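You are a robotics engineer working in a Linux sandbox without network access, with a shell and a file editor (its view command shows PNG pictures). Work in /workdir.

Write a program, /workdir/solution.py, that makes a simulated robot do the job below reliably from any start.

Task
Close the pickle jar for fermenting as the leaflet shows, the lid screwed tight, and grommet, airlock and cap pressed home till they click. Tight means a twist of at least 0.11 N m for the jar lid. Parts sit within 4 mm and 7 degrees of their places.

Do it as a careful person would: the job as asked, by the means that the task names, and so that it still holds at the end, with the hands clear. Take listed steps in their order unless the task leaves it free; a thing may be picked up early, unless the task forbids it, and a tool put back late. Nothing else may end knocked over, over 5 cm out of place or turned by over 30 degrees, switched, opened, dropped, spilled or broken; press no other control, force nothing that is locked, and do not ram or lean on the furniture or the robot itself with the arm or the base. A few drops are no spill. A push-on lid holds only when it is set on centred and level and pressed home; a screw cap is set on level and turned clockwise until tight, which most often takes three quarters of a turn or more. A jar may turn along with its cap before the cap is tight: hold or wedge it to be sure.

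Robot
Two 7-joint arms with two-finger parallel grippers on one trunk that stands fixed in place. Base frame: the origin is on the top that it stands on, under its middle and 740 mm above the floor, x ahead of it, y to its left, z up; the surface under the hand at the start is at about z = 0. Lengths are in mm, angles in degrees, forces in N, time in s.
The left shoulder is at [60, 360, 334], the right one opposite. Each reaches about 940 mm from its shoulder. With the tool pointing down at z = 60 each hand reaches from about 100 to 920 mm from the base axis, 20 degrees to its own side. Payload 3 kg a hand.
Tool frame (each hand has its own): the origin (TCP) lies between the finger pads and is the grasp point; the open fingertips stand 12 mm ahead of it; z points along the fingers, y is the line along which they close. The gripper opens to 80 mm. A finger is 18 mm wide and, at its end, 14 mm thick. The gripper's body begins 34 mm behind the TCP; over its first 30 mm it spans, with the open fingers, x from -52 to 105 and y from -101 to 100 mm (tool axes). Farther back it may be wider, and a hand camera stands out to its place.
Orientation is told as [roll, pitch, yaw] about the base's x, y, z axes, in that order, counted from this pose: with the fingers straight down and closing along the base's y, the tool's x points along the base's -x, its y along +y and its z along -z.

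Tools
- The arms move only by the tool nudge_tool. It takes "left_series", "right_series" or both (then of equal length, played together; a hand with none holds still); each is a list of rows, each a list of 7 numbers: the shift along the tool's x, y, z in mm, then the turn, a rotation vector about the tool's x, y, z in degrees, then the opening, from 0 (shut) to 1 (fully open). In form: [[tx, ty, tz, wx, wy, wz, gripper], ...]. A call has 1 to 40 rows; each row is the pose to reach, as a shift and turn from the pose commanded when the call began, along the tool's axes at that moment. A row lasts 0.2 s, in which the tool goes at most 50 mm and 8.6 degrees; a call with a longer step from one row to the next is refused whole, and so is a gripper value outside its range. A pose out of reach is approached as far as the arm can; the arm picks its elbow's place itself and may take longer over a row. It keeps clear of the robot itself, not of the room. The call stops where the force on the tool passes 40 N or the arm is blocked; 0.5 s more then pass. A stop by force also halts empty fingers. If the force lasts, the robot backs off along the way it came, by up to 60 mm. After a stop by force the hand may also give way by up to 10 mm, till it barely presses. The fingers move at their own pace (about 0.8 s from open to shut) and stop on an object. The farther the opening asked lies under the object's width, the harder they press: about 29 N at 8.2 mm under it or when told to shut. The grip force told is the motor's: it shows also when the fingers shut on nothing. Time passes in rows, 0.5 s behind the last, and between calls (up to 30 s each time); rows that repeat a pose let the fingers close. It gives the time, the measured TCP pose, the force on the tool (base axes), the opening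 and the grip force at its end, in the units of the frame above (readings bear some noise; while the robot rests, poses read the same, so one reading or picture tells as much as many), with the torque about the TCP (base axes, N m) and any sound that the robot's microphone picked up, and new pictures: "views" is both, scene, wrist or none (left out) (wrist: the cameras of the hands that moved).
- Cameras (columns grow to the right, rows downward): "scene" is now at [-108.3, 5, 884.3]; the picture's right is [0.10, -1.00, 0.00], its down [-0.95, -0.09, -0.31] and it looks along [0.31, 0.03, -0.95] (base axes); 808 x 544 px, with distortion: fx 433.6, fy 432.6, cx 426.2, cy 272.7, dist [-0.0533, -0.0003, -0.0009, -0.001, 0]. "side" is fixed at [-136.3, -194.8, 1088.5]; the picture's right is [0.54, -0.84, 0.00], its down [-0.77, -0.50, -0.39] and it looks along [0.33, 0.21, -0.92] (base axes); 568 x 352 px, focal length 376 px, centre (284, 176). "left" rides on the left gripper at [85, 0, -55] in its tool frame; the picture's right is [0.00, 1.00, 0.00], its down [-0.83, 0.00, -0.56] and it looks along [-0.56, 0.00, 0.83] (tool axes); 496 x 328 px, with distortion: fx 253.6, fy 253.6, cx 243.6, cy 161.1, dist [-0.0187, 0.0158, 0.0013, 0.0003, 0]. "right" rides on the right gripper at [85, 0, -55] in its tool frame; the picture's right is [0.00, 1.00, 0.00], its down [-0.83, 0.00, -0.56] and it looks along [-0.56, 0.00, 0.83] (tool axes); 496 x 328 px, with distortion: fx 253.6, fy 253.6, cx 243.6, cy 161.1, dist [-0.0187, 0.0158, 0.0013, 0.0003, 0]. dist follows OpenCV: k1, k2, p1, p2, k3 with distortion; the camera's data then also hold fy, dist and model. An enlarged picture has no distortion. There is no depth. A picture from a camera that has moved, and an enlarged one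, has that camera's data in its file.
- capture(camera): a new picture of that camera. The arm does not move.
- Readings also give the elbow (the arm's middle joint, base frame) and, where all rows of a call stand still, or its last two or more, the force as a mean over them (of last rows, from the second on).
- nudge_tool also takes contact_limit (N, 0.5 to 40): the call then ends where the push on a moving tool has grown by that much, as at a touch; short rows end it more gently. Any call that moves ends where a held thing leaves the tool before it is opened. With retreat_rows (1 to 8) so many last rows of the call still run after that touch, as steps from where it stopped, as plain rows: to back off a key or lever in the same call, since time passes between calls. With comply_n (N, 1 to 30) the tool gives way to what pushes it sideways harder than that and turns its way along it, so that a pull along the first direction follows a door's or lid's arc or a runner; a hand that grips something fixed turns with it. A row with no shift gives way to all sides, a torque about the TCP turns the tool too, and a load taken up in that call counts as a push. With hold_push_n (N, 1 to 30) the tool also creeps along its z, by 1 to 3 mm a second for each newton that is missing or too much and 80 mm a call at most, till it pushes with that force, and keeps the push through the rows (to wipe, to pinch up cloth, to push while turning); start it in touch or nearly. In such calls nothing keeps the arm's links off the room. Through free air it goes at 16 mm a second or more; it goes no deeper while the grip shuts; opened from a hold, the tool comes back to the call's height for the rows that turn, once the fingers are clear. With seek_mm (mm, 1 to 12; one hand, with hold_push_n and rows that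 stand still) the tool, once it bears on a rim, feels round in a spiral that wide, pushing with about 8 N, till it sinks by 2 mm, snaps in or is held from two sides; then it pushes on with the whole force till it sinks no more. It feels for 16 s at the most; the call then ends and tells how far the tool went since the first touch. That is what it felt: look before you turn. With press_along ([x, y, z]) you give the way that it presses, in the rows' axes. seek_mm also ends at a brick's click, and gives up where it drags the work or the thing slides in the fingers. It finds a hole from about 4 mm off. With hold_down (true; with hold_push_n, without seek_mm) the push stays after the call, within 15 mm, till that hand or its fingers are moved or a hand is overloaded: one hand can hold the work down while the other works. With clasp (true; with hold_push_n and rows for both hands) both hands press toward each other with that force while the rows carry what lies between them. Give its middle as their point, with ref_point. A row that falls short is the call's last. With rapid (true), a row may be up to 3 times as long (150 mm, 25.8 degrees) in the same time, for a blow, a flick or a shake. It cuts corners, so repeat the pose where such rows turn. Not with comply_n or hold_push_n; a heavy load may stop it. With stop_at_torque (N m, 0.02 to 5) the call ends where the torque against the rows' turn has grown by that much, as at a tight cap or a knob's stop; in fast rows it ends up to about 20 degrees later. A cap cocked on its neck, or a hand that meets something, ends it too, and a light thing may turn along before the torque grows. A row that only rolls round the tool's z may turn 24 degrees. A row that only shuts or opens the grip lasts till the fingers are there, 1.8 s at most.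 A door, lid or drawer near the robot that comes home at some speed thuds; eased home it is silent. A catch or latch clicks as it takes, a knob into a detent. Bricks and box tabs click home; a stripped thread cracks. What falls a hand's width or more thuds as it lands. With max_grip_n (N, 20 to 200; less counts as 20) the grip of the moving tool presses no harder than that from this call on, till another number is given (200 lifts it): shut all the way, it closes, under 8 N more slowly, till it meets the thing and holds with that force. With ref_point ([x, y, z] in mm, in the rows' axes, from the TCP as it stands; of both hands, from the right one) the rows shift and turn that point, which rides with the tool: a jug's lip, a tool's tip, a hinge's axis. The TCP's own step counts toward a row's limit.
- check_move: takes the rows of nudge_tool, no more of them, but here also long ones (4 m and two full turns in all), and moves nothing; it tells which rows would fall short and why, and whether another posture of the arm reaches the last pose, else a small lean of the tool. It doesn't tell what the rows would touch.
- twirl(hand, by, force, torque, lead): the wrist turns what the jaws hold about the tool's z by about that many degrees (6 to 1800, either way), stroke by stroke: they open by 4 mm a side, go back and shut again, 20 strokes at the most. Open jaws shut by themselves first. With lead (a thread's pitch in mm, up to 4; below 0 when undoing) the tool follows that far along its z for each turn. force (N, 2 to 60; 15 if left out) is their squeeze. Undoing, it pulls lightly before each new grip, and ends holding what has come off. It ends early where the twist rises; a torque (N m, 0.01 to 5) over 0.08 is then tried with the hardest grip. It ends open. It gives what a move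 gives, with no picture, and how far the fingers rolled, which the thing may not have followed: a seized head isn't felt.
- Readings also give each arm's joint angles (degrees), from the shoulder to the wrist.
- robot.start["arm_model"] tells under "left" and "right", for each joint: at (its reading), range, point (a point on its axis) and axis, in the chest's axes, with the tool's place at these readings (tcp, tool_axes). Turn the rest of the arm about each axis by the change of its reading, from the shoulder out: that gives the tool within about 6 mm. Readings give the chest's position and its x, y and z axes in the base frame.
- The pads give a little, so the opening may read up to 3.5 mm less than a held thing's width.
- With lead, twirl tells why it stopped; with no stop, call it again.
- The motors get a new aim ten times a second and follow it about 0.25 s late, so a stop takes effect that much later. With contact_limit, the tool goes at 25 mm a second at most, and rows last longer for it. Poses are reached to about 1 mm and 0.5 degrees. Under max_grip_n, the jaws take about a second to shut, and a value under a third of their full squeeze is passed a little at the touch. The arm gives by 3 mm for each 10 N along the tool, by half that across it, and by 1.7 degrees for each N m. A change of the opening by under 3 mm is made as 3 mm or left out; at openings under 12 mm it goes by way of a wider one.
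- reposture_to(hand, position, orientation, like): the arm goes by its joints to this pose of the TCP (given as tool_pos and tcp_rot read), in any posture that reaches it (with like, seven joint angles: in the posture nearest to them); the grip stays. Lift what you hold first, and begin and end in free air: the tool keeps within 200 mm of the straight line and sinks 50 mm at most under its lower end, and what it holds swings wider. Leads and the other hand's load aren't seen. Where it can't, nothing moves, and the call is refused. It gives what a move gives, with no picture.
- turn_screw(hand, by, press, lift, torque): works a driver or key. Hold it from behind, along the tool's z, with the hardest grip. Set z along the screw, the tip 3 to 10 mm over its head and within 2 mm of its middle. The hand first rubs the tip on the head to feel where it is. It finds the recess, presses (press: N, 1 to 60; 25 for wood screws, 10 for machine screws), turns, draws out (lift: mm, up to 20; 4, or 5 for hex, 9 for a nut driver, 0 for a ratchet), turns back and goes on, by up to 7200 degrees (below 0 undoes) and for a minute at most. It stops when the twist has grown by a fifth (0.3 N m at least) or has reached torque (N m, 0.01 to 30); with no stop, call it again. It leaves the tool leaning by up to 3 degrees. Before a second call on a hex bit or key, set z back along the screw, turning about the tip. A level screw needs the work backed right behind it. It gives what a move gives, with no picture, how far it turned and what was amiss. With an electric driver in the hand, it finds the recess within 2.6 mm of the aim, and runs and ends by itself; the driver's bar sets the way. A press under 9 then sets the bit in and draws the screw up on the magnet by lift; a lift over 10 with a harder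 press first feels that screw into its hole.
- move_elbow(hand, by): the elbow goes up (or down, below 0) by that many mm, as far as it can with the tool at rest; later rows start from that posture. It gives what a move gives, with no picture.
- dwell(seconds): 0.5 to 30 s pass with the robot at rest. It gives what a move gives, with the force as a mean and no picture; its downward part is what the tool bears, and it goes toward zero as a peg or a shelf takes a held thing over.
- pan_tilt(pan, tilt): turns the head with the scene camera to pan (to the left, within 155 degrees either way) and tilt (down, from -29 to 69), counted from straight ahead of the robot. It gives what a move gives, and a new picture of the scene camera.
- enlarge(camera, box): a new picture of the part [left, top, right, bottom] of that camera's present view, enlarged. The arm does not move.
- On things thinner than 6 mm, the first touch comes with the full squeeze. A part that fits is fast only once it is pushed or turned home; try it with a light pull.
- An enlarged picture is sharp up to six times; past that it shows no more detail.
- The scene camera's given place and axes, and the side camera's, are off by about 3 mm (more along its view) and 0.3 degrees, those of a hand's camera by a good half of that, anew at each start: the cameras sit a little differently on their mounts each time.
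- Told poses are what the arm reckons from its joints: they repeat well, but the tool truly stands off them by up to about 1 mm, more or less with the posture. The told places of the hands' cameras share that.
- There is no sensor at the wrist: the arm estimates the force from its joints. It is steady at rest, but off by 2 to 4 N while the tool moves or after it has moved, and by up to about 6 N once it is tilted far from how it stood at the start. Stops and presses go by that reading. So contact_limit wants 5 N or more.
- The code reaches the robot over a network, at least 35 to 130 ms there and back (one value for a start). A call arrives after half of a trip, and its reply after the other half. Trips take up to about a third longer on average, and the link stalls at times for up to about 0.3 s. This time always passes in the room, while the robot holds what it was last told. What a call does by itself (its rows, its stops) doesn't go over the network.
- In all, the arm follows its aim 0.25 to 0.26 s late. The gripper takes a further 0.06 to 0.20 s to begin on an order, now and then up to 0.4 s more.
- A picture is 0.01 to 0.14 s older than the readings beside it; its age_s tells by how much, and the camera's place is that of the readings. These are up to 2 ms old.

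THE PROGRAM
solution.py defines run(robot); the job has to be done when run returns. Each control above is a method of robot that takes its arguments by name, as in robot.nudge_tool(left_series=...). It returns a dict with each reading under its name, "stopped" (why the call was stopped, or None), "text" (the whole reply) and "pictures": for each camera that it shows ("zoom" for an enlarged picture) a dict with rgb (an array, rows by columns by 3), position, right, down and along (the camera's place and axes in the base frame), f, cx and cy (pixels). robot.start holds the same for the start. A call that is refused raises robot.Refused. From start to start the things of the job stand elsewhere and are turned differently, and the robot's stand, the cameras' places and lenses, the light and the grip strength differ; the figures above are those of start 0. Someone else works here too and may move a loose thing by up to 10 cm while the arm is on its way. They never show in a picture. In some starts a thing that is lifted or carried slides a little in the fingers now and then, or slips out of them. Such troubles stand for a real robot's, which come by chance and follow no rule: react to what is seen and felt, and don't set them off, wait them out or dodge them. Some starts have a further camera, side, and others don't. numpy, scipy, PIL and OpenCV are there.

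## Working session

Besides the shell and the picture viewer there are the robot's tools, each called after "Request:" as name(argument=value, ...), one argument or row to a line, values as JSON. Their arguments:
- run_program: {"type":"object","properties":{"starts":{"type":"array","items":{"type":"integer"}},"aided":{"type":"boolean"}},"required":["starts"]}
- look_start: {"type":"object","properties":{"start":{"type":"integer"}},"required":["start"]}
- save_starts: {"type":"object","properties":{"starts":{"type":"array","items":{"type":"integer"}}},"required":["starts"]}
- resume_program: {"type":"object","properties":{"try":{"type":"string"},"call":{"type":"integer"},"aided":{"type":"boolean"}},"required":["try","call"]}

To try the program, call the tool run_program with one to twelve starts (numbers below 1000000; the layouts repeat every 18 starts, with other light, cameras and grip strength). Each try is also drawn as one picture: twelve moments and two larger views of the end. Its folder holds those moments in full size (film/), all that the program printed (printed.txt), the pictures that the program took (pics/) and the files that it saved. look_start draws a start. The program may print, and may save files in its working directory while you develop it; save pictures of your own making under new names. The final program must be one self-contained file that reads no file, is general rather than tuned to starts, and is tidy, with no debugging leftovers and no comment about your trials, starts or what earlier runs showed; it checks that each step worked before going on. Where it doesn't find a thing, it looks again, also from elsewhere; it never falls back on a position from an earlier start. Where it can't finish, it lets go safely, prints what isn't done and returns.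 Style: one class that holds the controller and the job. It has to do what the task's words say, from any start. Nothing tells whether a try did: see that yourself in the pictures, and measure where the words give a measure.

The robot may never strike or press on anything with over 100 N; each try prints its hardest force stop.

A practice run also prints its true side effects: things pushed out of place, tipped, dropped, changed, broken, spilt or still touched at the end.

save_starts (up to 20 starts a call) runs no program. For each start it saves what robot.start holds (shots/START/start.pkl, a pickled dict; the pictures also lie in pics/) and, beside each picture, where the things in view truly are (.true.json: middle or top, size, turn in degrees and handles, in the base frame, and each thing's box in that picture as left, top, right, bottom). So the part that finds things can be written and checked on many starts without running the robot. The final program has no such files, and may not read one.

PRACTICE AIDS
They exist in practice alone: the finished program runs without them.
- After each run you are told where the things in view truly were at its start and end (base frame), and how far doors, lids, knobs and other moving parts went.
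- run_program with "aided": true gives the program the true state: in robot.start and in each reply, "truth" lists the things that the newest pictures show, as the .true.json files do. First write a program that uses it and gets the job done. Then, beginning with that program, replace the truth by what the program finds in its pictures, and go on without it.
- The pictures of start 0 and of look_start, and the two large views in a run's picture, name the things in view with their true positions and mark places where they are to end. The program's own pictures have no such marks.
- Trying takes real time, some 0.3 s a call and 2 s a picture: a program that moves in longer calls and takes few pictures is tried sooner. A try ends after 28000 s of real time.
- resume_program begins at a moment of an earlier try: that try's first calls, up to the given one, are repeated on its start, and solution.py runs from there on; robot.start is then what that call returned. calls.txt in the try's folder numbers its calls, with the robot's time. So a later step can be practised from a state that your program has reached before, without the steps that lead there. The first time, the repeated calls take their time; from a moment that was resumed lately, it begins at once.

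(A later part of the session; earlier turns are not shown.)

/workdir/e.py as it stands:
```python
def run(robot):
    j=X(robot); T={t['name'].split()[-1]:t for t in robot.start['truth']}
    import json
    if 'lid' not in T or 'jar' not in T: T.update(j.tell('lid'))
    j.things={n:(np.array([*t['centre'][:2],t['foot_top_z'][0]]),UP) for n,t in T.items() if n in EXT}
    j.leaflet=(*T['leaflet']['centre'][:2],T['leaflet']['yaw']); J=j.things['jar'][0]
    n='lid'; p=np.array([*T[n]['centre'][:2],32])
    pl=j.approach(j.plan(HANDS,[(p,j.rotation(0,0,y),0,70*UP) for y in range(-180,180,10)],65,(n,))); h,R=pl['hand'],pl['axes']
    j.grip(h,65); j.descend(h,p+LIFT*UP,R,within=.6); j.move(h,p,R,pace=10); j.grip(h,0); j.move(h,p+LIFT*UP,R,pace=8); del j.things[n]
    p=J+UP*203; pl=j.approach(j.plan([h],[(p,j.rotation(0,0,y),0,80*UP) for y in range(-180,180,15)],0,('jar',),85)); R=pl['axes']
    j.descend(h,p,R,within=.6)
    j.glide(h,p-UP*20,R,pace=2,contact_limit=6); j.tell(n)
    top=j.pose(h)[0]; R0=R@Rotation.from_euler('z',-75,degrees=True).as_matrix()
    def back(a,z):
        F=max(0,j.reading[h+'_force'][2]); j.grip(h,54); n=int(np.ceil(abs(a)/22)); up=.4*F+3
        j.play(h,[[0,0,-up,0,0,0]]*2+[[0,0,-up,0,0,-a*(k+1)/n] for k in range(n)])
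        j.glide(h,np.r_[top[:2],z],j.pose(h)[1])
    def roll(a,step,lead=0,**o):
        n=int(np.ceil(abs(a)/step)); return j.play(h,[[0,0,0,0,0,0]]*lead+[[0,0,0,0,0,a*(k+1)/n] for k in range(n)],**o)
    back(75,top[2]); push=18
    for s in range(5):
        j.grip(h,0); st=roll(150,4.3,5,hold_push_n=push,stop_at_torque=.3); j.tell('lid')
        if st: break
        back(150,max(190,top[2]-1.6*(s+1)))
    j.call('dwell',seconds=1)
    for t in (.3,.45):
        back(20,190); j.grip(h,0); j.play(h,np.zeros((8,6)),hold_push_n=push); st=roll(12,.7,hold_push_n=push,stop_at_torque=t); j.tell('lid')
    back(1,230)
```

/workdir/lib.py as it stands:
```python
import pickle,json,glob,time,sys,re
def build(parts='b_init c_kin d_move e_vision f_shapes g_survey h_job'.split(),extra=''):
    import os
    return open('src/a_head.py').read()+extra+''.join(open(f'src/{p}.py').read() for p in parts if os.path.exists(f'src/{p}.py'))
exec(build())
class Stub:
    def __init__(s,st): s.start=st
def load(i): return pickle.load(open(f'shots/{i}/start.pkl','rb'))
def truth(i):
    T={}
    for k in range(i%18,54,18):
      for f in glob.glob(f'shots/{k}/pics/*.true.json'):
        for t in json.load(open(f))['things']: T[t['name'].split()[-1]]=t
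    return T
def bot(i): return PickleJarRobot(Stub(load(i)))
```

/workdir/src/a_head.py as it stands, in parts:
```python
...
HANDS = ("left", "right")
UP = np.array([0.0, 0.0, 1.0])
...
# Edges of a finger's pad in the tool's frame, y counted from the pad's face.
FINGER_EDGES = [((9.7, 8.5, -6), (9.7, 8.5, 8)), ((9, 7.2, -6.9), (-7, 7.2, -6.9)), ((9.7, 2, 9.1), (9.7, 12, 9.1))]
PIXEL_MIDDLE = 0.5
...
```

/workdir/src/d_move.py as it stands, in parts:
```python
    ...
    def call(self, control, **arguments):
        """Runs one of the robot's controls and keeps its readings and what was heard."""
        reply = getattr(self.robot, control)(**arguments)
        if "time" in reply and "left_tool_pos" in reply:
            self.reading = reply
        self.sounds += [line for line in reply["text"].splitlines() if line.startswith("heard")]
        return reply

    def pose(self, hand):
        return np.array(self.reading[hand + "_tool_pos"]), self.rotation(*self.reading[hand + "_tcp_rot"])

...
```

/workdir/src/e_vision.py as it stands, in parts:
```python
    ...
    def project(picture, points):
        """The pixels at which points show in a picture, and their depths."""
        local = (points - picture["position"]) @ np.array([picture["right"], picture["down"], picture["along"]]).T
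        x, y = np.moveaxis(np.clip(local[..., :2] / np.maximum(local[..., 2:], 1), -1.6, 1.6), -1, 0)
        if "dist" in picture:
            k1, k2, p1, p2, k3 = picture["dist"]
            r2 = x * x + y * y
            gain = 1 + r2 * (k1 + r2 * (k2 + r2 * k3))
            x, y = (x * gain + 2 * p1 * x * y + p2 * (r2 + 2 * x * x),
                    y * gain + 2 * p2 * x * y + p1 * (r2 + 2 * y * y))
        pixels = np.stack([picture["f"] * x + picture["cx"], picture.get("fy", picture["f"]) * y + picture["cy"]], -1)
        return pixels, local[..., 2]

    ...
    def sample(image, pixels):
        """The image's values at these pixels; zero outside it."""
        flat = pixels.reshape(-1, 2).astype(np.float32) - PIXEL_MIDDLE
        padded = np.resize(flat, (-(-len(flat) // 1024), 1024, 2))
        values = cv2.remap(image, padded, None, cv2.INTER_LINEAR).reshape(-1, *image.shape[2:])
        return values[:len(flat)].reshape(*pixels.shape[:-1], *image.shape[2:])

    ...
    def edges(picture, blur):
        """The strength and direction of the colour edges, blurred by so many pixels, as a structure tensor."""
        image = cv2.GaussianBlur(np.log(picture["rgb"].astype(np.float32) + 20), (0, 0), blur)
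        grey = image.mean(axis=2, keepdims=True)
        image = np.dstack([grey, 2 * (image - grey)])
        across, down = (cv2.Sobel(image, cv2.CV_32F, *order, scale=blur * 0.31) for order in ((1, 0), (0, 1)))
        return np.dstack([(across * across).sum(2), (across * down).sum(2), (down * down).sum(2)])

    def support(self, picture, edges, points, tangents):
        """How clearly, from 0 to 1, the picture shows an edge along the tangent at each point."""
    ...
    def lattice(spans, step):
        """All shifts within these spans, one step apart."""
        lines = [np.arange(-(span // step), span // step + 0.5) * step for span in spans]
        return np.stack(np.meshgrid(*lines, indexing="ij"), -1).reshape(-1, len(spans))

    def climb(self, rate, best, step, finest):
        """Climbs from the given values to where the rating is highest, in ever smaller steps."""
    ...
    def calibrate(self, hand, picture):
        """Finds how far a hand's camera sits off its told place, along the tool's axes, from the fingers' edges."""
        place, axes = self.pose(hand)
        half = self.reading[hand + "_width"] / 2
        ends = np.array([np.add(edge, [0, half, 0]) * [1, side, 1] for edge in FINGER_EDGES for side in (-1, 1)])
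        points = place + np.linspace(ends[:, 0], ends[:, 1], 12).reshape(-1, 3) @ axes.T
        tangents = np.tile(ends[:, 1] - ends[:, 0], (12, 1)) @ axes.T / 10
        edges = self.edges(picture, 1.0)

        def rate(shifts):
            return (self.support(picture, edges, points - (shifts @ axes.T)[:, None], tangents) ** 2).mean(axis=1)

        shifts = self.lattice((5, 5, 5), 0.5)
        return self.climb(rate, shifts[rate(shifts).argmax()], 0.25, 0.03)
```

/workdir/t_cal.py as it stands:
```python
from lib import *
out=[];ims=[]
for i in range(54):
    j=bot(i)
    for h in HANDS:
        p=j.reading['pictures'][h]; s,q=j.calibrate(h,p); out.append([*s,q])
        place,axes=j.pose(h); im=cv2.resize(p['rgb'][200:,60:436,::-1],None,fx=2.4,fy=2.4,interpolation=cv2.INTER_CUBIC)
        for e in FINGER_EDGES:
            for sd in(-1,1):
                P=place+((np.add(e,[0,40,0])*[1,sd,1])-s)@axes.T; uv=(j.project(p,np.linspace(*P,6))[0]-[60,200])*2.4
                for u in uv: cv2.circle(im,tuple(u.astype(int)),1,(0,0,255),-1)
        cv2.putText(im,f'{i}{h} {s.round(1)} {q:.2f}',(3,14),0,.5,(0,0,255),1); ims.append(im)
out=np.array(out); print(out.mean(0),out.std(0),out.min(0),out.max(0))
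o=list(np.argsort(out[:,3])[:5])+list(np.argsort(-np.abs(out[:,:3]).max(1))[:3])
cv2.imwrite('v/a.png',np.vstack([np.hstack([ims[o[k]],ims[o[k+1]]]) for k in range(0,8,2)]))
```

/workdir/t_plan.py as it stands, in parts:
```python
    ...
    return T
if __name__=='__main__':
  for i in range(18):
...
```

View /workdir/v/a.png

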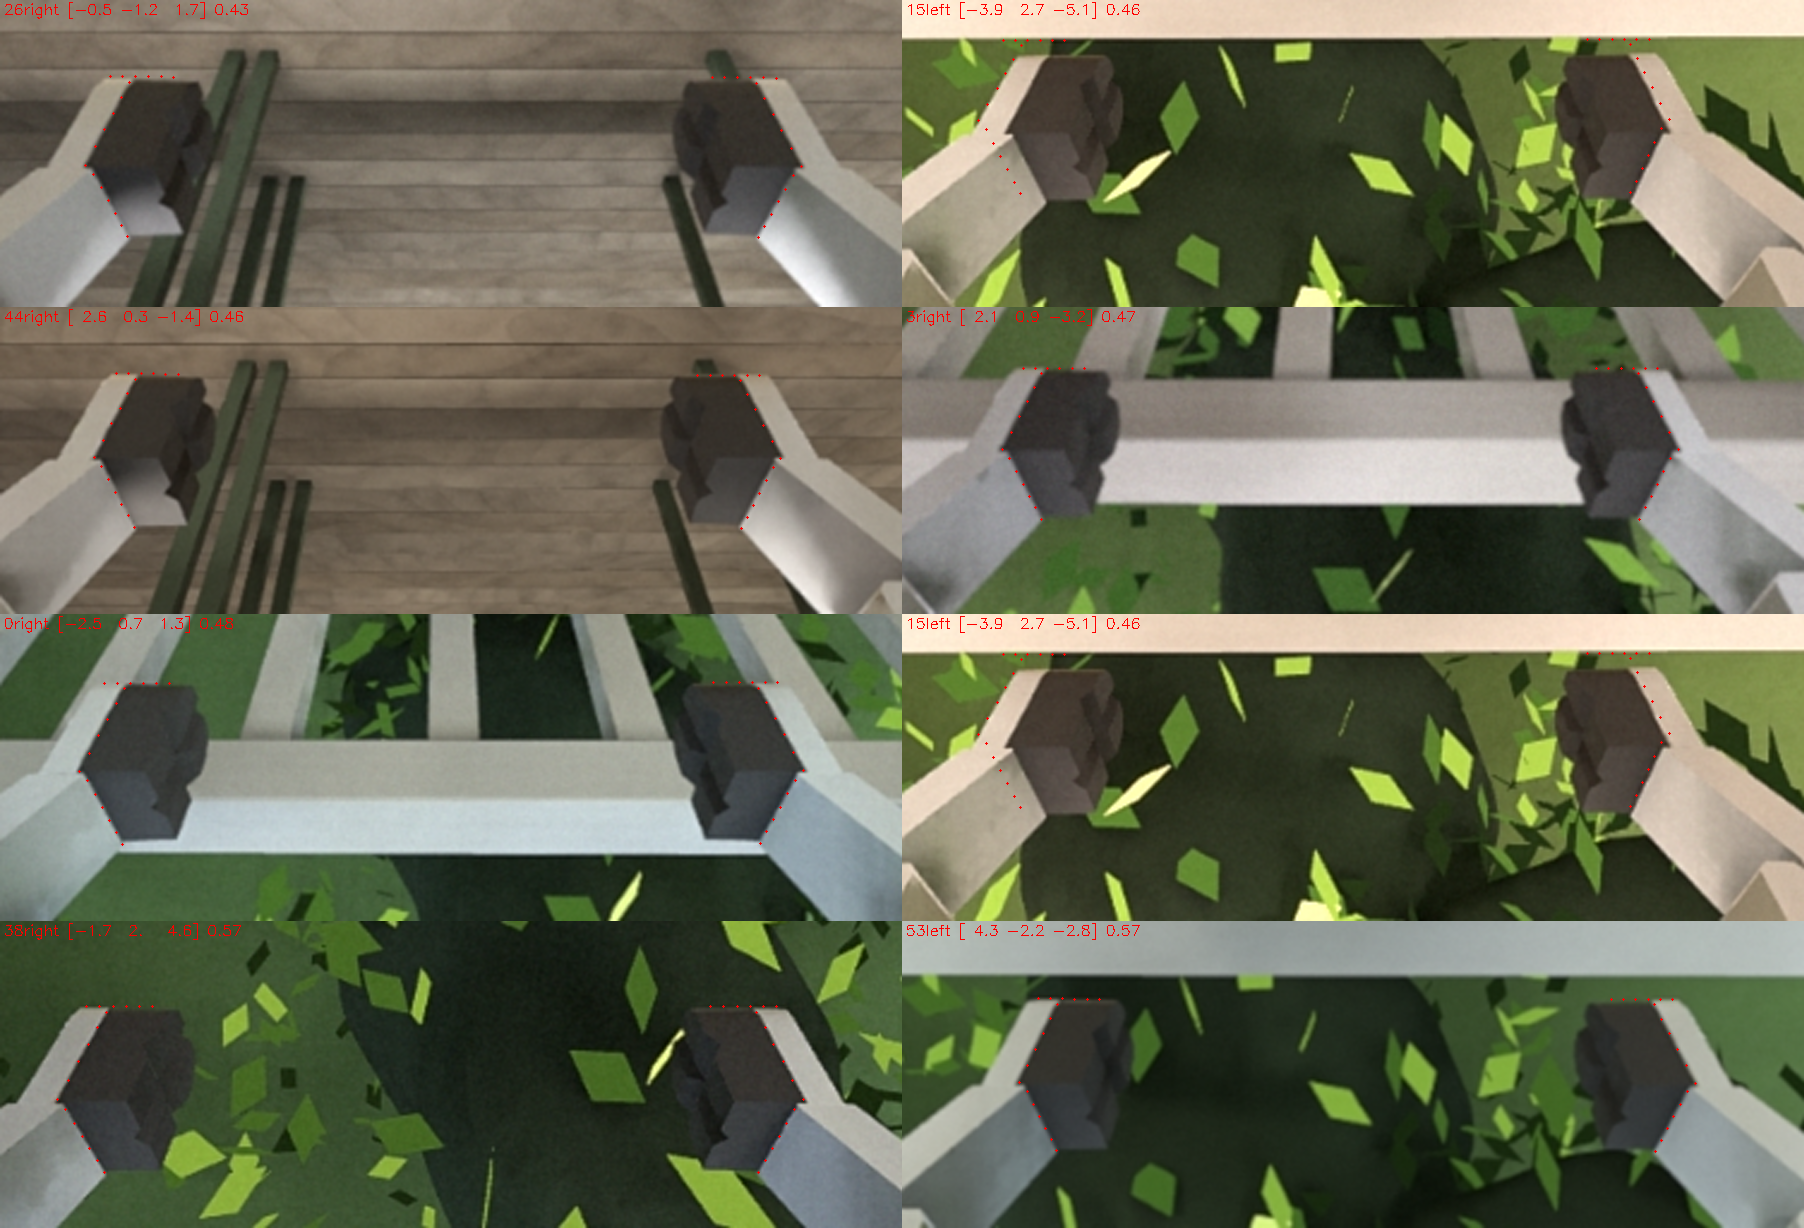

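```bash
cd /workdir && python3 - <<'E'
s=open('src/a_head.py').read()
s=s.replace(", ((9.7, 2, 9.1), (9.7, 12, 9.1))]","]")
open('src/a_head.py','w').write(s)
s=open('src/e_vision.py').read()
a=s.index("        ends = np.array([np.add(edge")
s=s[:a]+'''        line = np.vstack([np.linspace(*edge, 16) for edge in FINGER_EDGES])
        dark, bright = (np.vstack([(line + [0, half + aside, 0]) * [1, side, 1] for side in (-1, 1)])
                        for aside in (-0.4, 0.4))
        grey = cv2.GaussianBlur(picture["rgb"].astype(np.float32).mean(axis=2), (0, 0), 0.8)

        def rate(shifts):
            pad, finger = (self.sample(grey, self.project(picture, place + (points - shifts[:, None]) @ axes.T)[0])
                           for points in (dark, bright))
            return np.sqrt(np.maximum(finger - pad, 0)).mean(axis=1)

        shifts = self.lattice((6, 6, 6), 0.5)
        return self.climb(rate, shifts[rate(shifts).argmax()], 0.25, 0.03)
'''
s=s.replace('''        image = cv2.GaussianBlur(np.log(picture["rgb"].astype(np.float32) + 20), (0, 0), blur)
        grey = image.mean(axis=2, keepdims=True)
        image = np.dstack([grey, 2 * (image - grey)])
        across, down = (cv2.Sobel(image, cv2.CV_32F, *order, scale=blur * 0.31) for order in ((1, 0), (0, 1)))
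''','''        image = cv2.GaussianBlur(picture["rgb"].astype(np.float32), (0, 0), blur)
        grey = image.mean(axis=2, keepdims=True)
        level = cv2.GaussianBlur(grey, (0, 0), 5 * blur)[..., None] + 20
        image = np.dstack([grey, 2 * (image - grey)])
        across, down = (cv2.Sobel(image, cv2.CV_32F, *order) * 0.31 * blur / level for order in ((1, 0), (0, 1)))
''')
open('src/e_vision.py','w').write(s)
E
python3 t_cal.py
```

```text
[-0.53038194 -0.06799769 -0.04658565  8.17461565] [1.53599309 1.23371062 1.85082064 0.56675225] [-3.65625    -2.53125    -6.65625     6.94107437] [ 4.03125     3.125       4.59375    10.34122944]
```

View /workdir/v/a.png

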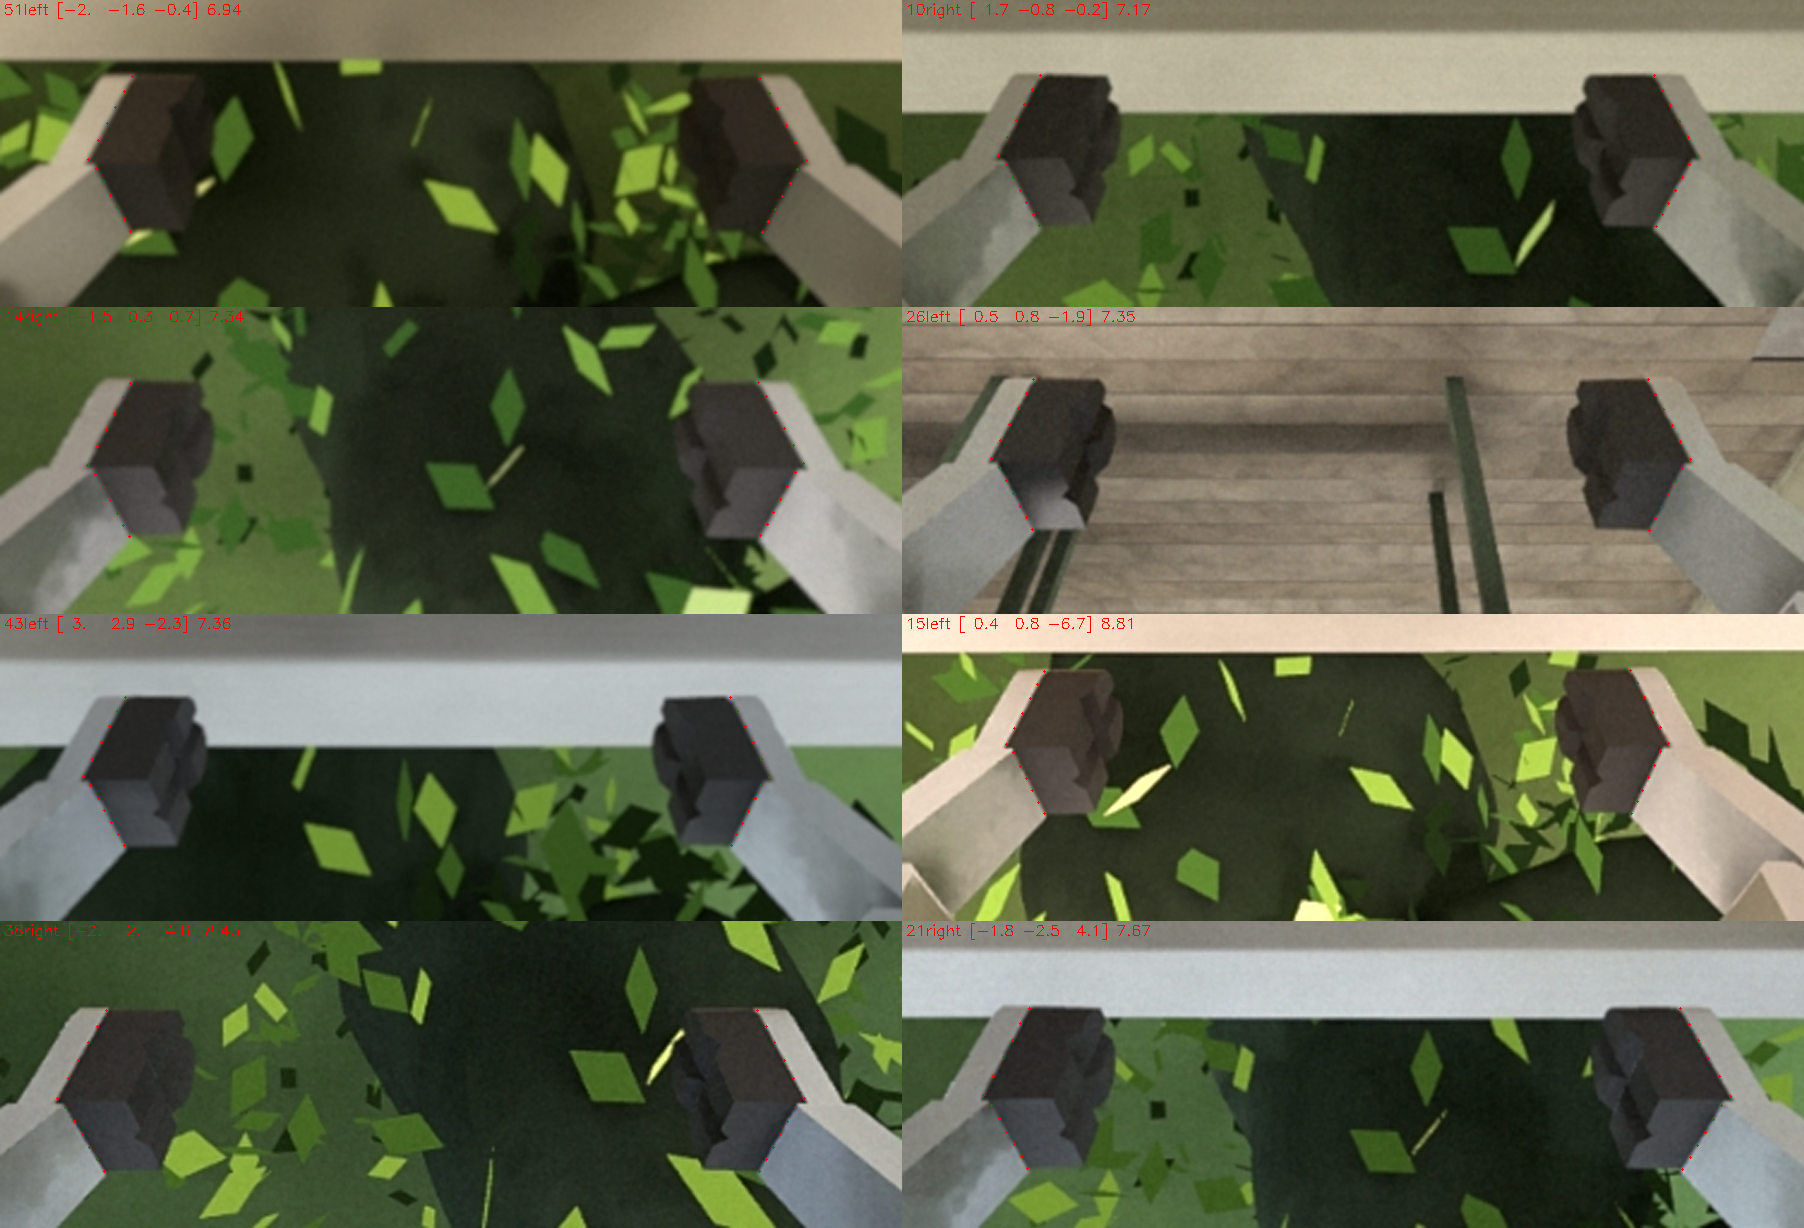

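```bash
cd /workdir && python3 - <<'E'
s=open('src/a_head.py').read()
s=s.replace("((9.7, 8.5, -6), (9.7, 8.5, 8)), ((9, 7.2, -6.9), (-7, 7.2, -6.9))","((10.2, 8.5, -6), (10.2, 8.5, 8)), ((9.5, 7.2, -6.9), (-6.5, 7.2, -6.9))")
s+='''
FINGER_BOXES = [((-10, -1, -8), (11, 15, 11)), ((-11, 6, -40), (12, 45, -8))]
# Each thing as a stack of cylinders (radius, from, to) and the further circles (radius, height) that show on it.
SHAPES = {
    "jar": ([(49, 0, 140), (42, 150, 170)], [(39, 170)]),
    "press": ([(35, 0, 3), (6.3, 3, 40)], []),
    "weight": ([(33, 0, 13), (13, 13, 29)], [(7, 29)]),
    "lid": ([(45, 0, 17), (21, 17, 34)], [(6.75, 34)]),
    "grommet": ([(6.75, 0, 9), (11, 9, 19)], [(5.5, 19)]),
    "airlock": ([(4, 0, 22), (16, 22, 82)], [(14, 82)]),
    "bell": ([(11, 0, 43)], []),
    "cap": ([(19, 0, 13)], []),
}
LEAFLET = (420.0, 193.0, 265.0)
'''
open('src/a_head.py','w').write(s)
s=open('src/e_vision.py').read()
s=s.replace('half = self.reading[hand + "_width"] / 2','half = round(self.reading[hand + "_width"]) / 2')
open('src/e_vision.py','w').write(s)
E
cat > src/f_shapes.py <<'E'

    # ------------------------------------------------------------------ fitting shapes

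    @staticmethod
    def extent(name):
        """A thing's radius and height."""
        return max(body[0] for body in SHAPES[name][0]), SHAPES[name][0][-1][2]

    @staticmethod
    def unit(vector):
        return vector / np.maximum(np.linalg.norm(vector, axis=-1, keepdims=True), 1e-9)

    @staticmethod
    def behind(name, place, axis, points, eye):
        """Which of the points a thing hides from the eye."""
        along, rise = (points - place) @ axis, (eye - points) @ axis + 1e-9
        start = points - place - along[..., None] * axis
        drift = eye - points - rise[..., None] * axis
        nearest = -(start * drift).sum(-1) / ((drift * drift).sum(-1) + 1e-9)
        hidden = np.zeros(along.shape, bool)
        for radius, low, high in SHAPES[name][0]:
            enter, leave = np.clip(np.sort([(low + 0.3 - along) / rise, (high - 0.3 - along) / rise], axis=0), 0, 1)
            passing = start + np.clip(nearest, enter, leave)[..., None] * drift
            hidden |= (leave > enter) & (np.linalg.norm(passing, axis=-1) < radius - 0.3)
        return hidden

    def behind_fingers(self, picture, points):
        """Which of the points the fingers hide from their hand's camera."""
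        place, axes, width = picture["hand"]
        eye, local = (picture["position"] - place) @ axes, (points - place) @ axes
        hidden = np.zeros(points.shape[:-1], bool)
        for box in FINGER_BOXES:
            for side in (-1, 1):
                corners = np.add(box, [0, width / 2, 0]) * [1, side, 1]
                enter, leave = np.sort([(corner - local) / (eye - local + 1e-9) for corner in corners], axis=0)
                hidden |= np.maximum(enter.max(-1), 0) < leave.min(-1)
        return hidden

    def outline(self, name, place, axis, picture, others=()):
        """Points on those edges of a thing that the picture can show, and the edges' directions there."""
        eye = picture["position"]
        aside = self.unit(np.cross(axis, eye - place + 1e-6))
        toward = np.cross(aside, axis)
        bodies, marks = SHAPES[name]
        points, tangents = [], []
        for radius, height in [(radius, end) for radius, *ends in bodies for end in ends] + marks:
            turn = np.linspace(0, 2 * np.pi, int(20 + 1.2 * radius), endpoint=False)[:, None]
            points.append(place + height * axis + radius * (np.cos(turn) * toward + np.sin(turn) * aside))
            tangents.append(np.cos(turn) * aside - np.sin(turn) * toward)
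        for radius, low, high in bodies:
            lean = min(radius / ((eye - place) @ toward), 1)
            heights = np.arange(low + 1.5, high, 3)[:, None]
            for side in (-1, 1) if lean < 0.9 else ():
                points.append(place + heights * axis + radius * (lean * toward + side * np.sqrt(1 - lean ** 2) * aside))
                tangents.append(np.tile(axis, (len(heights), 1)))
        points, tangents = np.vstack(points), np.vstack(tangents)
        pixels = self.project(picture, points)[0]
        seen = ((pixels > 3) & (pixels < np.array(picture["rgb"].shape[1::-1]) - 3)).all(axis=1)
        for solid in [(name, place, axis), *others]:
            seen &= ~self.behind(*solid, points, eye)
        if "hand" in picture:
            seen &= ~self.behind_fingers(picture, points)
        return points[seen], tangents[seen]

    def fit(self, picture, name, place, axis, freedoms, spans, others=()):
        """Fits a thing's outline to the picture's edges; gives its place, its axis and how well it fits.

        Each freedom is a shift and a turn about the thing's middle, of about a millimetre, searched within its span.
        """
        freedoms, spans = np.array(freedoms, float), np.array(spans, float)
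        half = self.extent(name)[1] / 2
        scale = picture["f"] / self.project(picture, place + half * axis)[1]
        step = max(1 / scale, (np.prod(2 * spans) / 2500) ** (1 / len(spans)))
        moves, quality = self.lattice(spans, step), 0.0
        for blur in (max(0.7 * step * scale, 1.2), 2.0, 1.2):
            points, tangents = self.outline(name, place, axis, picture, others)
            if len(points) < 25:
                return place, axis, 0.0
            edges, middle = self.edges(picture, blur), place + half * axis

            def rate(values):
                shifts = values @ freedoms
                turns = Rotation.from_rotvec(shifts[:, 3:]).as_matrix().transpose(0, 2, 1)
                moved = (points - middle) @ turns + middle + shifts[:, None, :3]
                return self.support(picture, edges, moved, tangents @ turns).mean(axis=1)

            best, quality = self.climb(rate, moves[rate(moves).argmax()], 0.5 * blur / scale, 0.1 * blur / scale)
            axis = Rotation.from_rotvec((best @ freedoms)[3:]).apply(axis)
            place = middle + (best @ freedoms)[:3] - half * axis
            moves = self.lattice(np.ones(len(spans)) * 2, 1) * 0.5 * blur / scale
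        return place, axis, quality
E
cat > t_fit.py <<'E'
from lib import *
j=bot(17); CAL={h:j.calibrate(h,j.reading['pictures'][h])[0] for h in HANDS}
def get(tag,run='008_start17',cal=CAL):
    p,r,T=pickle.load(open(f'runs/{run}/{tag}.pkl','rb')); j.reading=r
    h=min(HANDS,key=lambda h:np.linalg.norm(p['position']-r[h+'_tool_pos'])); P,R=j.pose(h)
    p=dict(p,position=p['position']+R@cal[h],hand=(P,R,r[h+'_width']))
    return p,{t['name'].split()[-1]:(np.array([*t['centre'][:2],t['foot_top_z'][0]]),t['tilt']) for t in T}
XY=np.eye(6)[:2]; XYZ=np.eye(6)[:3]
def draw(p,items,txt,k=1.2):
    im=cv2.resize(p['rgb'][...,::-1],None,fx=k,fy=k,interpolation=cv2.INTER_CUBIC)
    for n,pl,ax,oth in items:
        for u in j.project(p,j.outline(n,pl,ax,p,oth)[0])[0]: cv2.circle(im,tuple((u*k).astype(int)),1,(255,0,255),-1)
    o=np.zeros((400,600,3),np.uint8); im=im[:400,:600]; o[:im.shape[0],:im.shape[1]]=im
    cv2.putText(o,txt,(3,14),0,.5,(0,0,255),1); return o
def sheet(ims,cols,f='v/a.png'):
    ims=list(ims)+[ims[0]*0]*(-len(ims)%cols); cv2.imwrite(f,np.vstack([np.hstack(ims[k:k+cols]) for k in range(0,len(ims),cols)]))
if __name__=='__main__':
  ims=[]; print(CAL)
  for n,tag in [(n,n+'_table') for n in 'press weight lid grommet airlock bell cap'.split()]+[('jar','press_target'),('jar','weight_after'),('airlock','bell_target'),('grommet','airlock_target'),('lid','grommet_target')]:
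    p,T=get(tag); t0=time.time(); pl,ax,q=j.fit(p,n,T[n][0]+[3,-4,0],UP,XY,(10,10))
    ims.append(draw(p,[(n,pl,ax,())],f'{tag} {(pl-T[n][0]).round(1)} {q:.2f} {time.time()-t0:.2f}s'))
  sheet(ims,3)
E
python3 t_fit.py
```

```text
{'left': array([ 0.03125,  0.1875 , -0.375  ]), 'right': array([-1.78125, -2.15625,  1.53125])}
```

View /workdir/v/a.png

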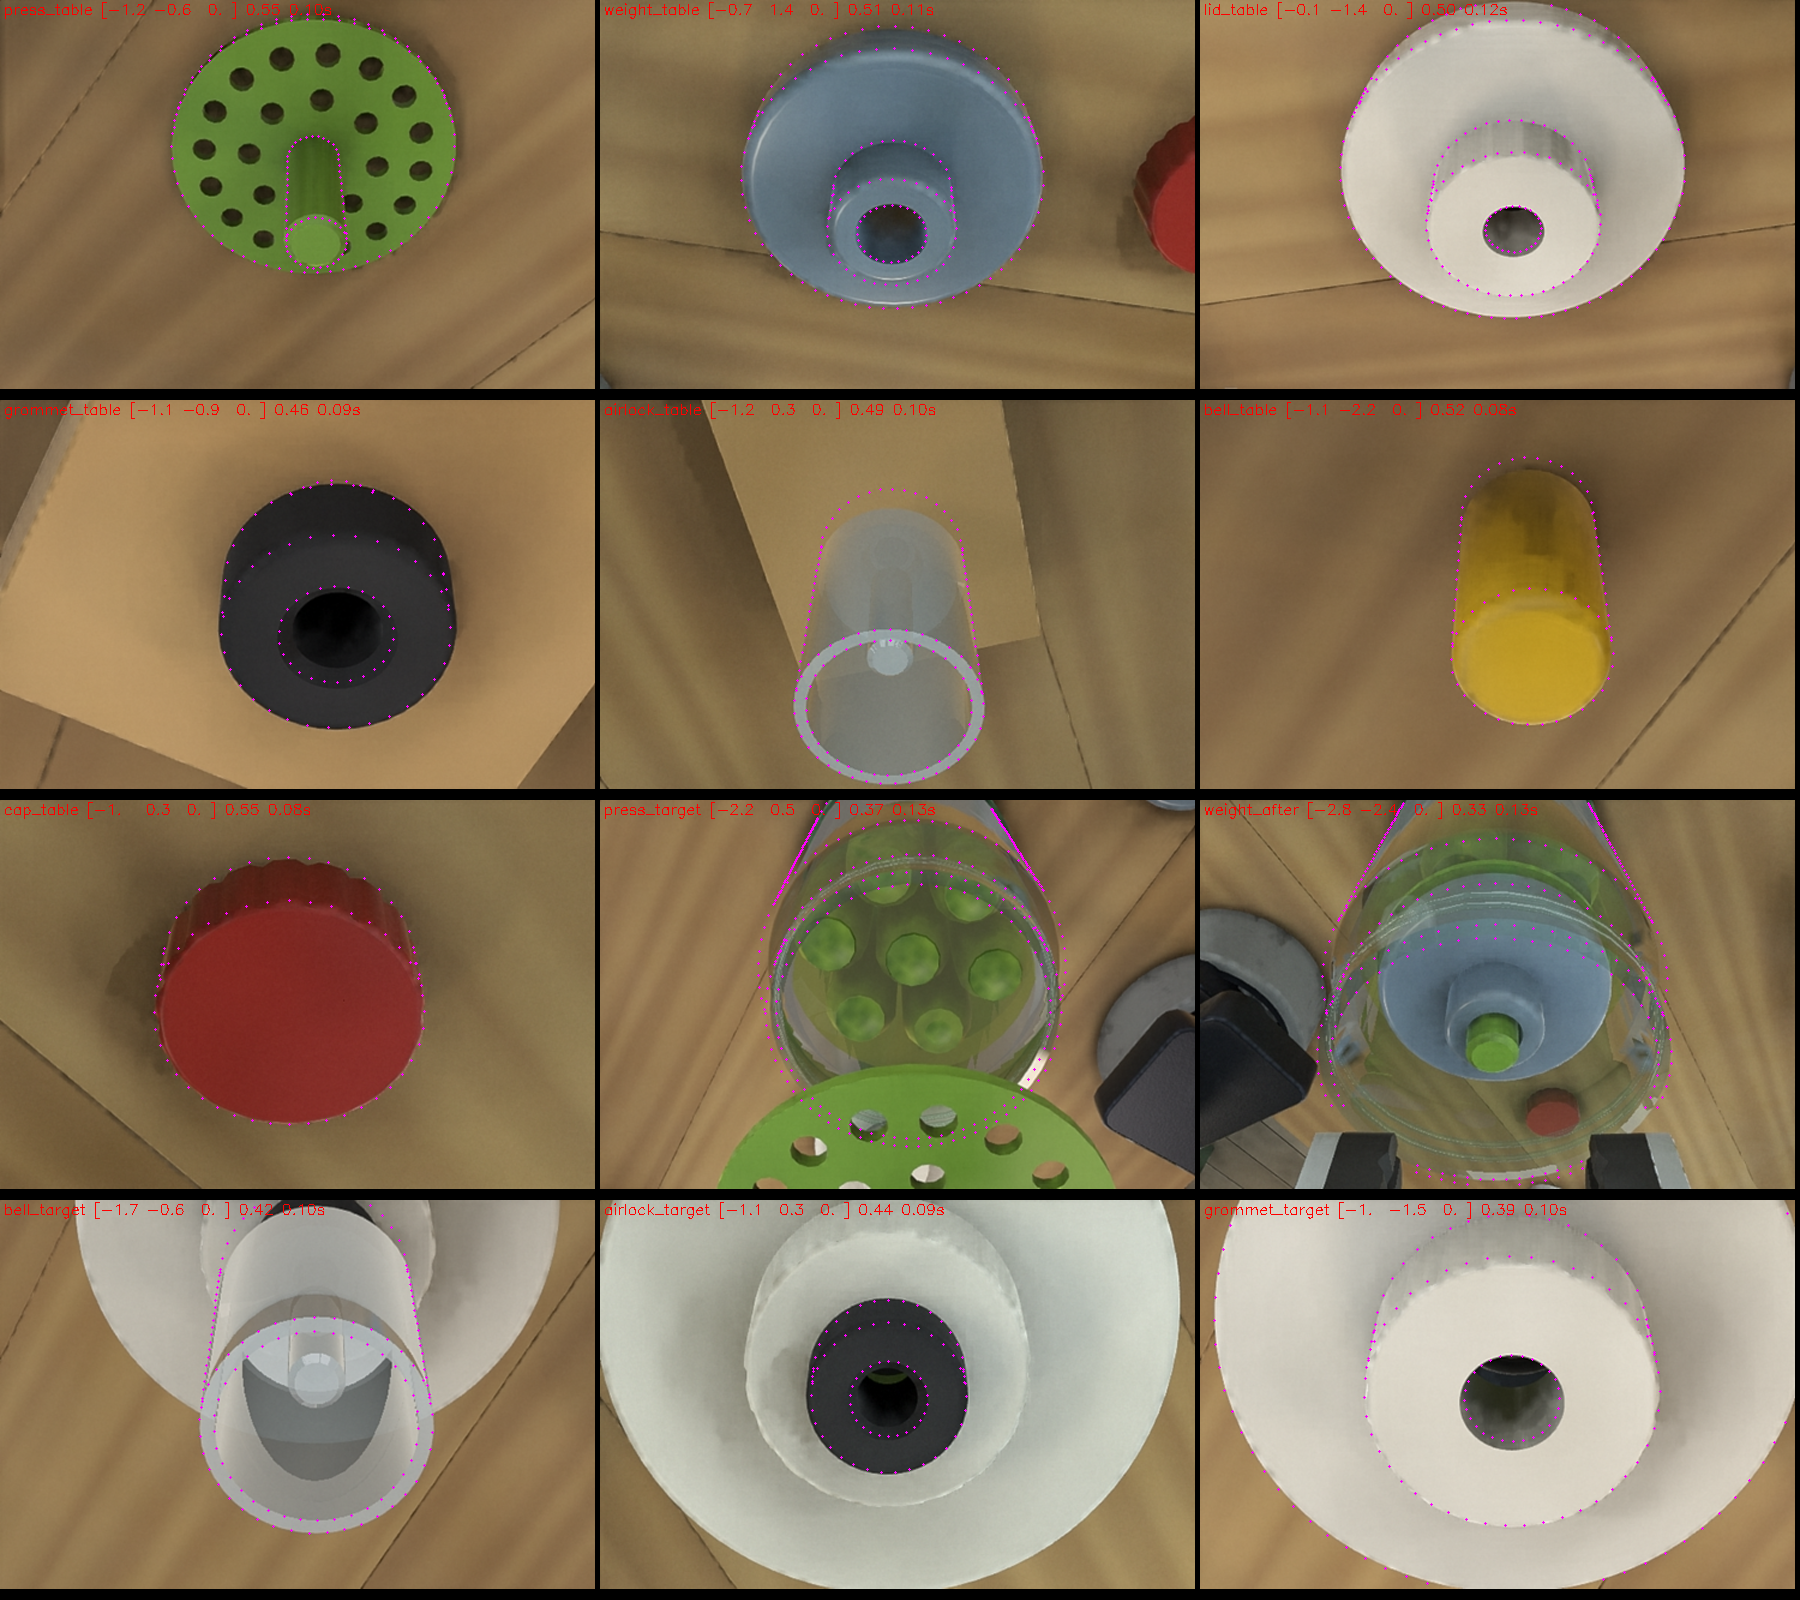

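```bash
cd /workdir && cat > t.py <<'E'
from t_fit import *
import t_fit
j8=bot(8); C8={h:j8.calibrate(h,j8.reading['pictures'][h])[0] for h in HANDS}
ims=[]
for tag in ['jar_25','jar_50','jar_85']:
    d=pickle.load(open(f'runs/005_start8/{tag}.pkl','rb')); print(type(d),len(d))
    p,T=get(tag,'005_start8',C8); print(p['position'],p['along'],p['f'],p['rgb'].shape)
    ims.append(draw(p,[],tag,1.2))
for tag in ['press_target','weight_target','lid_target','press_after','press_touch','lid_touch']:
    p,T=get(tag); ims.append(draw(p,[],tag,1.2))
sheet(ims,3)
E
python3 t.py
```

```text
<class 'tuple'> 2Traceback (most recent call last):
  File "/workdir/t.py", line 7, in <module>
    p,T=get(tag,'005_start8',C8); print(p['position'],p['along'],p['f'],p['rgb'].shape)
        ~~~^^^^^^^^^^^^^^^^^^^^^
  File "/workdir/t_fit.py", line 4, in get
    p,r,T=pickle.load(open(f'runs/{run}/{tag}.pkl','rb')); j.reading=r
    ^^^^^
ValueError: not enough values to unpack (expected 3, got 2)
```

View /workdir/v/a.png

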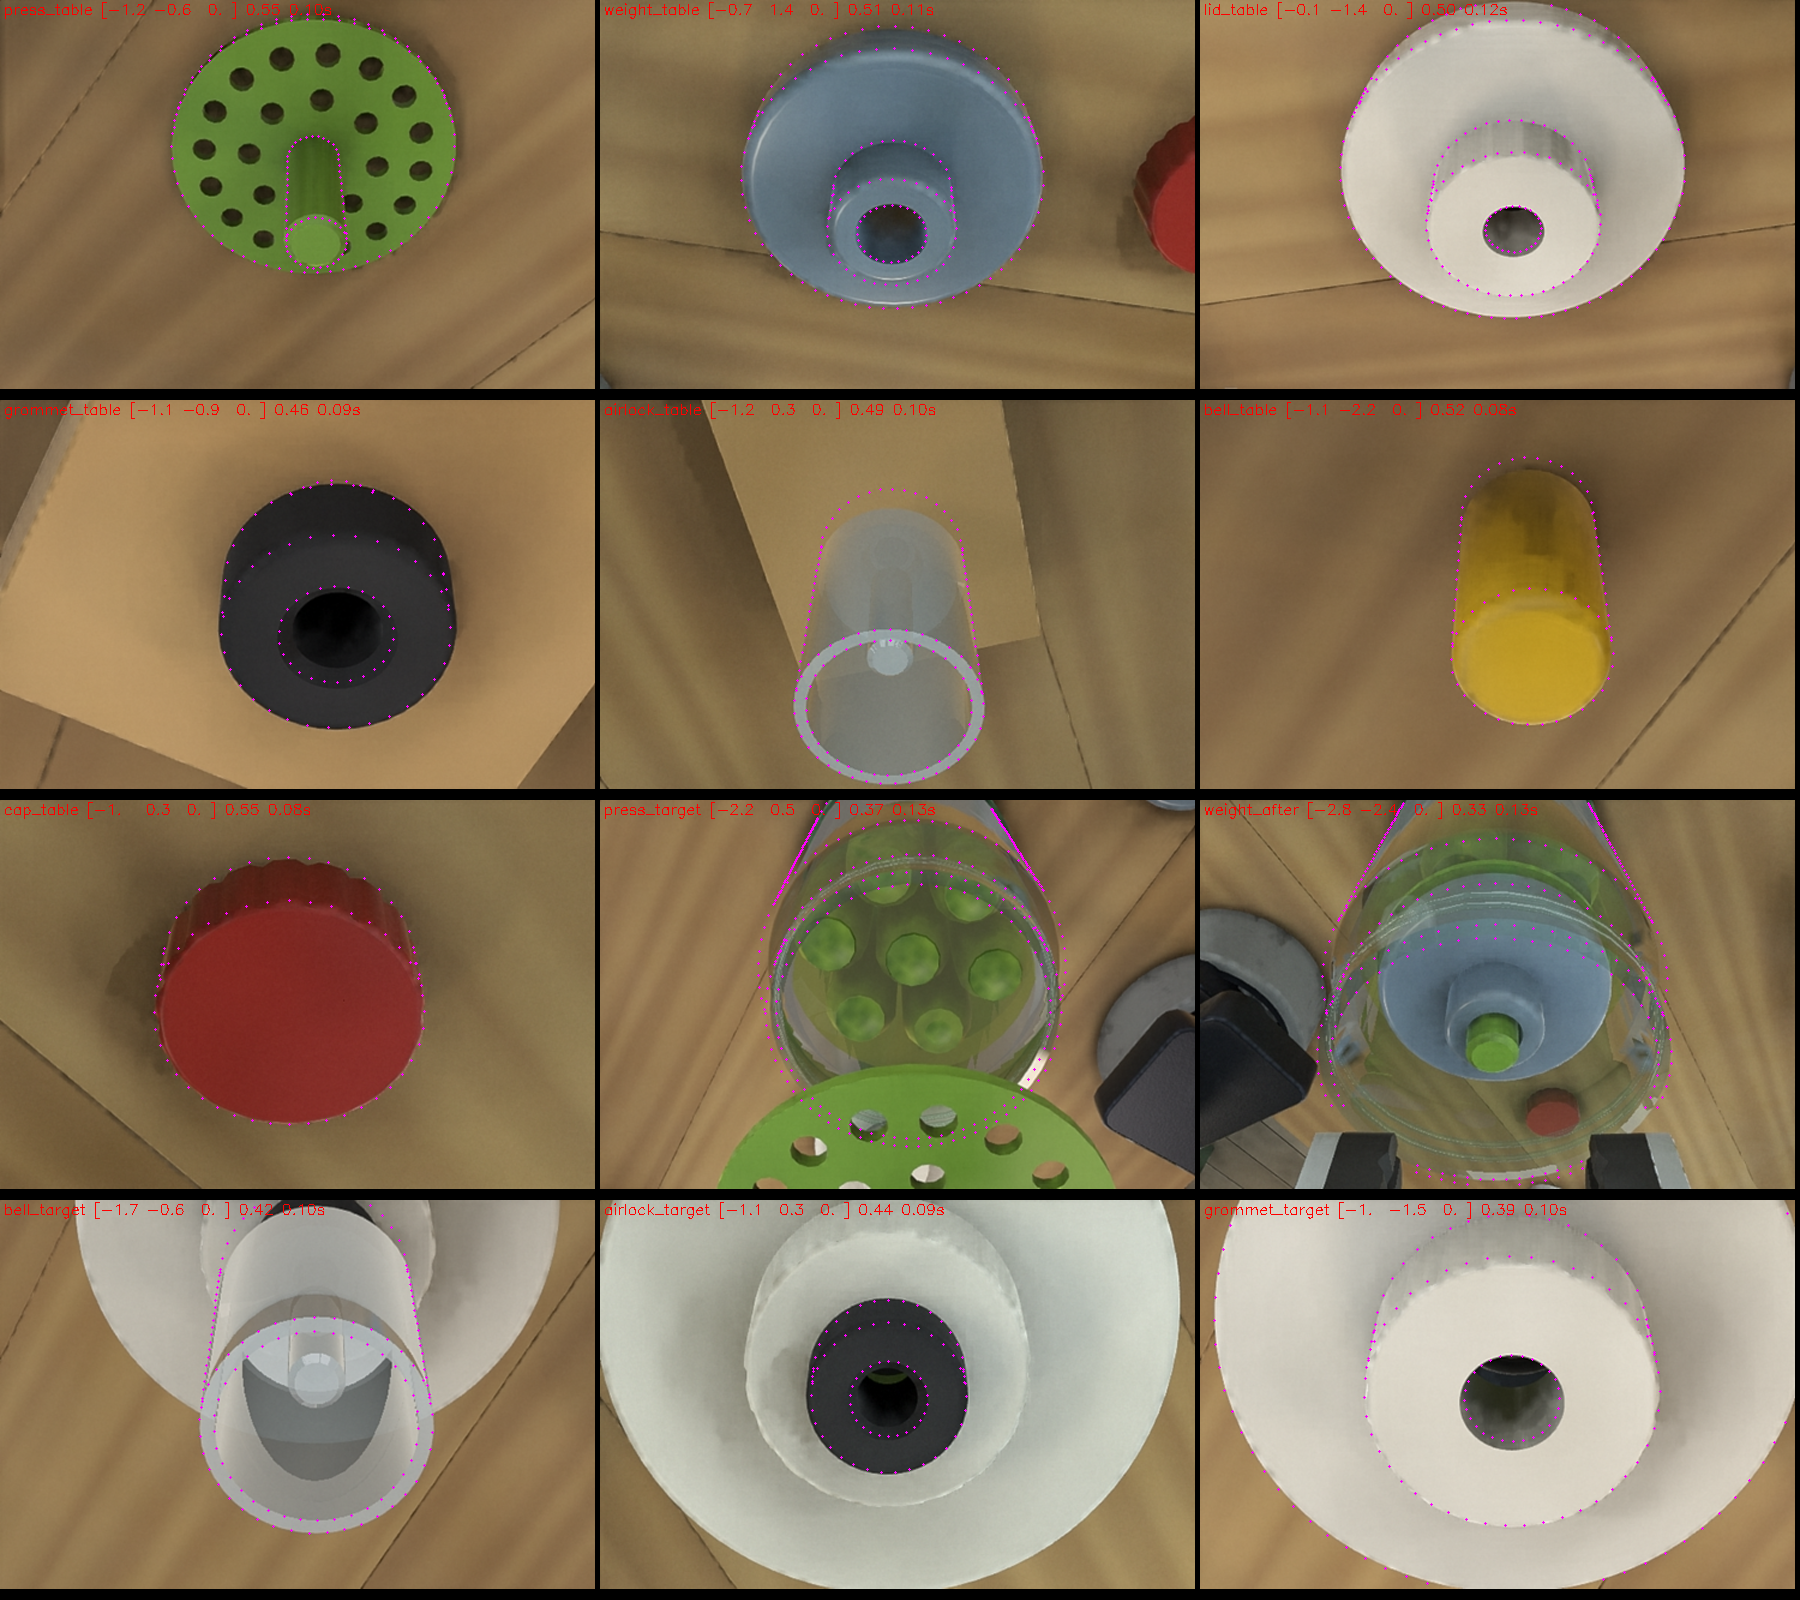

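```bash
cd /workdir && cat > t.py <<'E'
from t_fit import *
ims=[]
for tag in ['jar_25','jar_50','jar_85']:
    p=pickle.load(open(f'runs/005_start8/{tag}.pkl','rb'))[0]; print(p['position'],p['along'],p['f'],p['rgb'].shape)
    ims.append(draw(p,[],tag,400/p['rgb'].shape[0]))
for tag in ['press_target','weight_target','press_after']:
    p,T=get(tag); ims.append(draw(p,[],tag,1.2))
sheet(ims,3)
E
python3 t.py
```

```text
[254.8 437.7 302.5] [ 0.5903 -0.5739 -0.5677] 537.8 (324, 496, 3)
[308.9 338.5 325.6] [ 0.4149 -0.4889 -0.7674] 677.6 (324, 496, 3)
[390.9 240.3 377.9] [ 0.0574 -0.0637 -0.9964] 672.1 (324, 496, 3)
```

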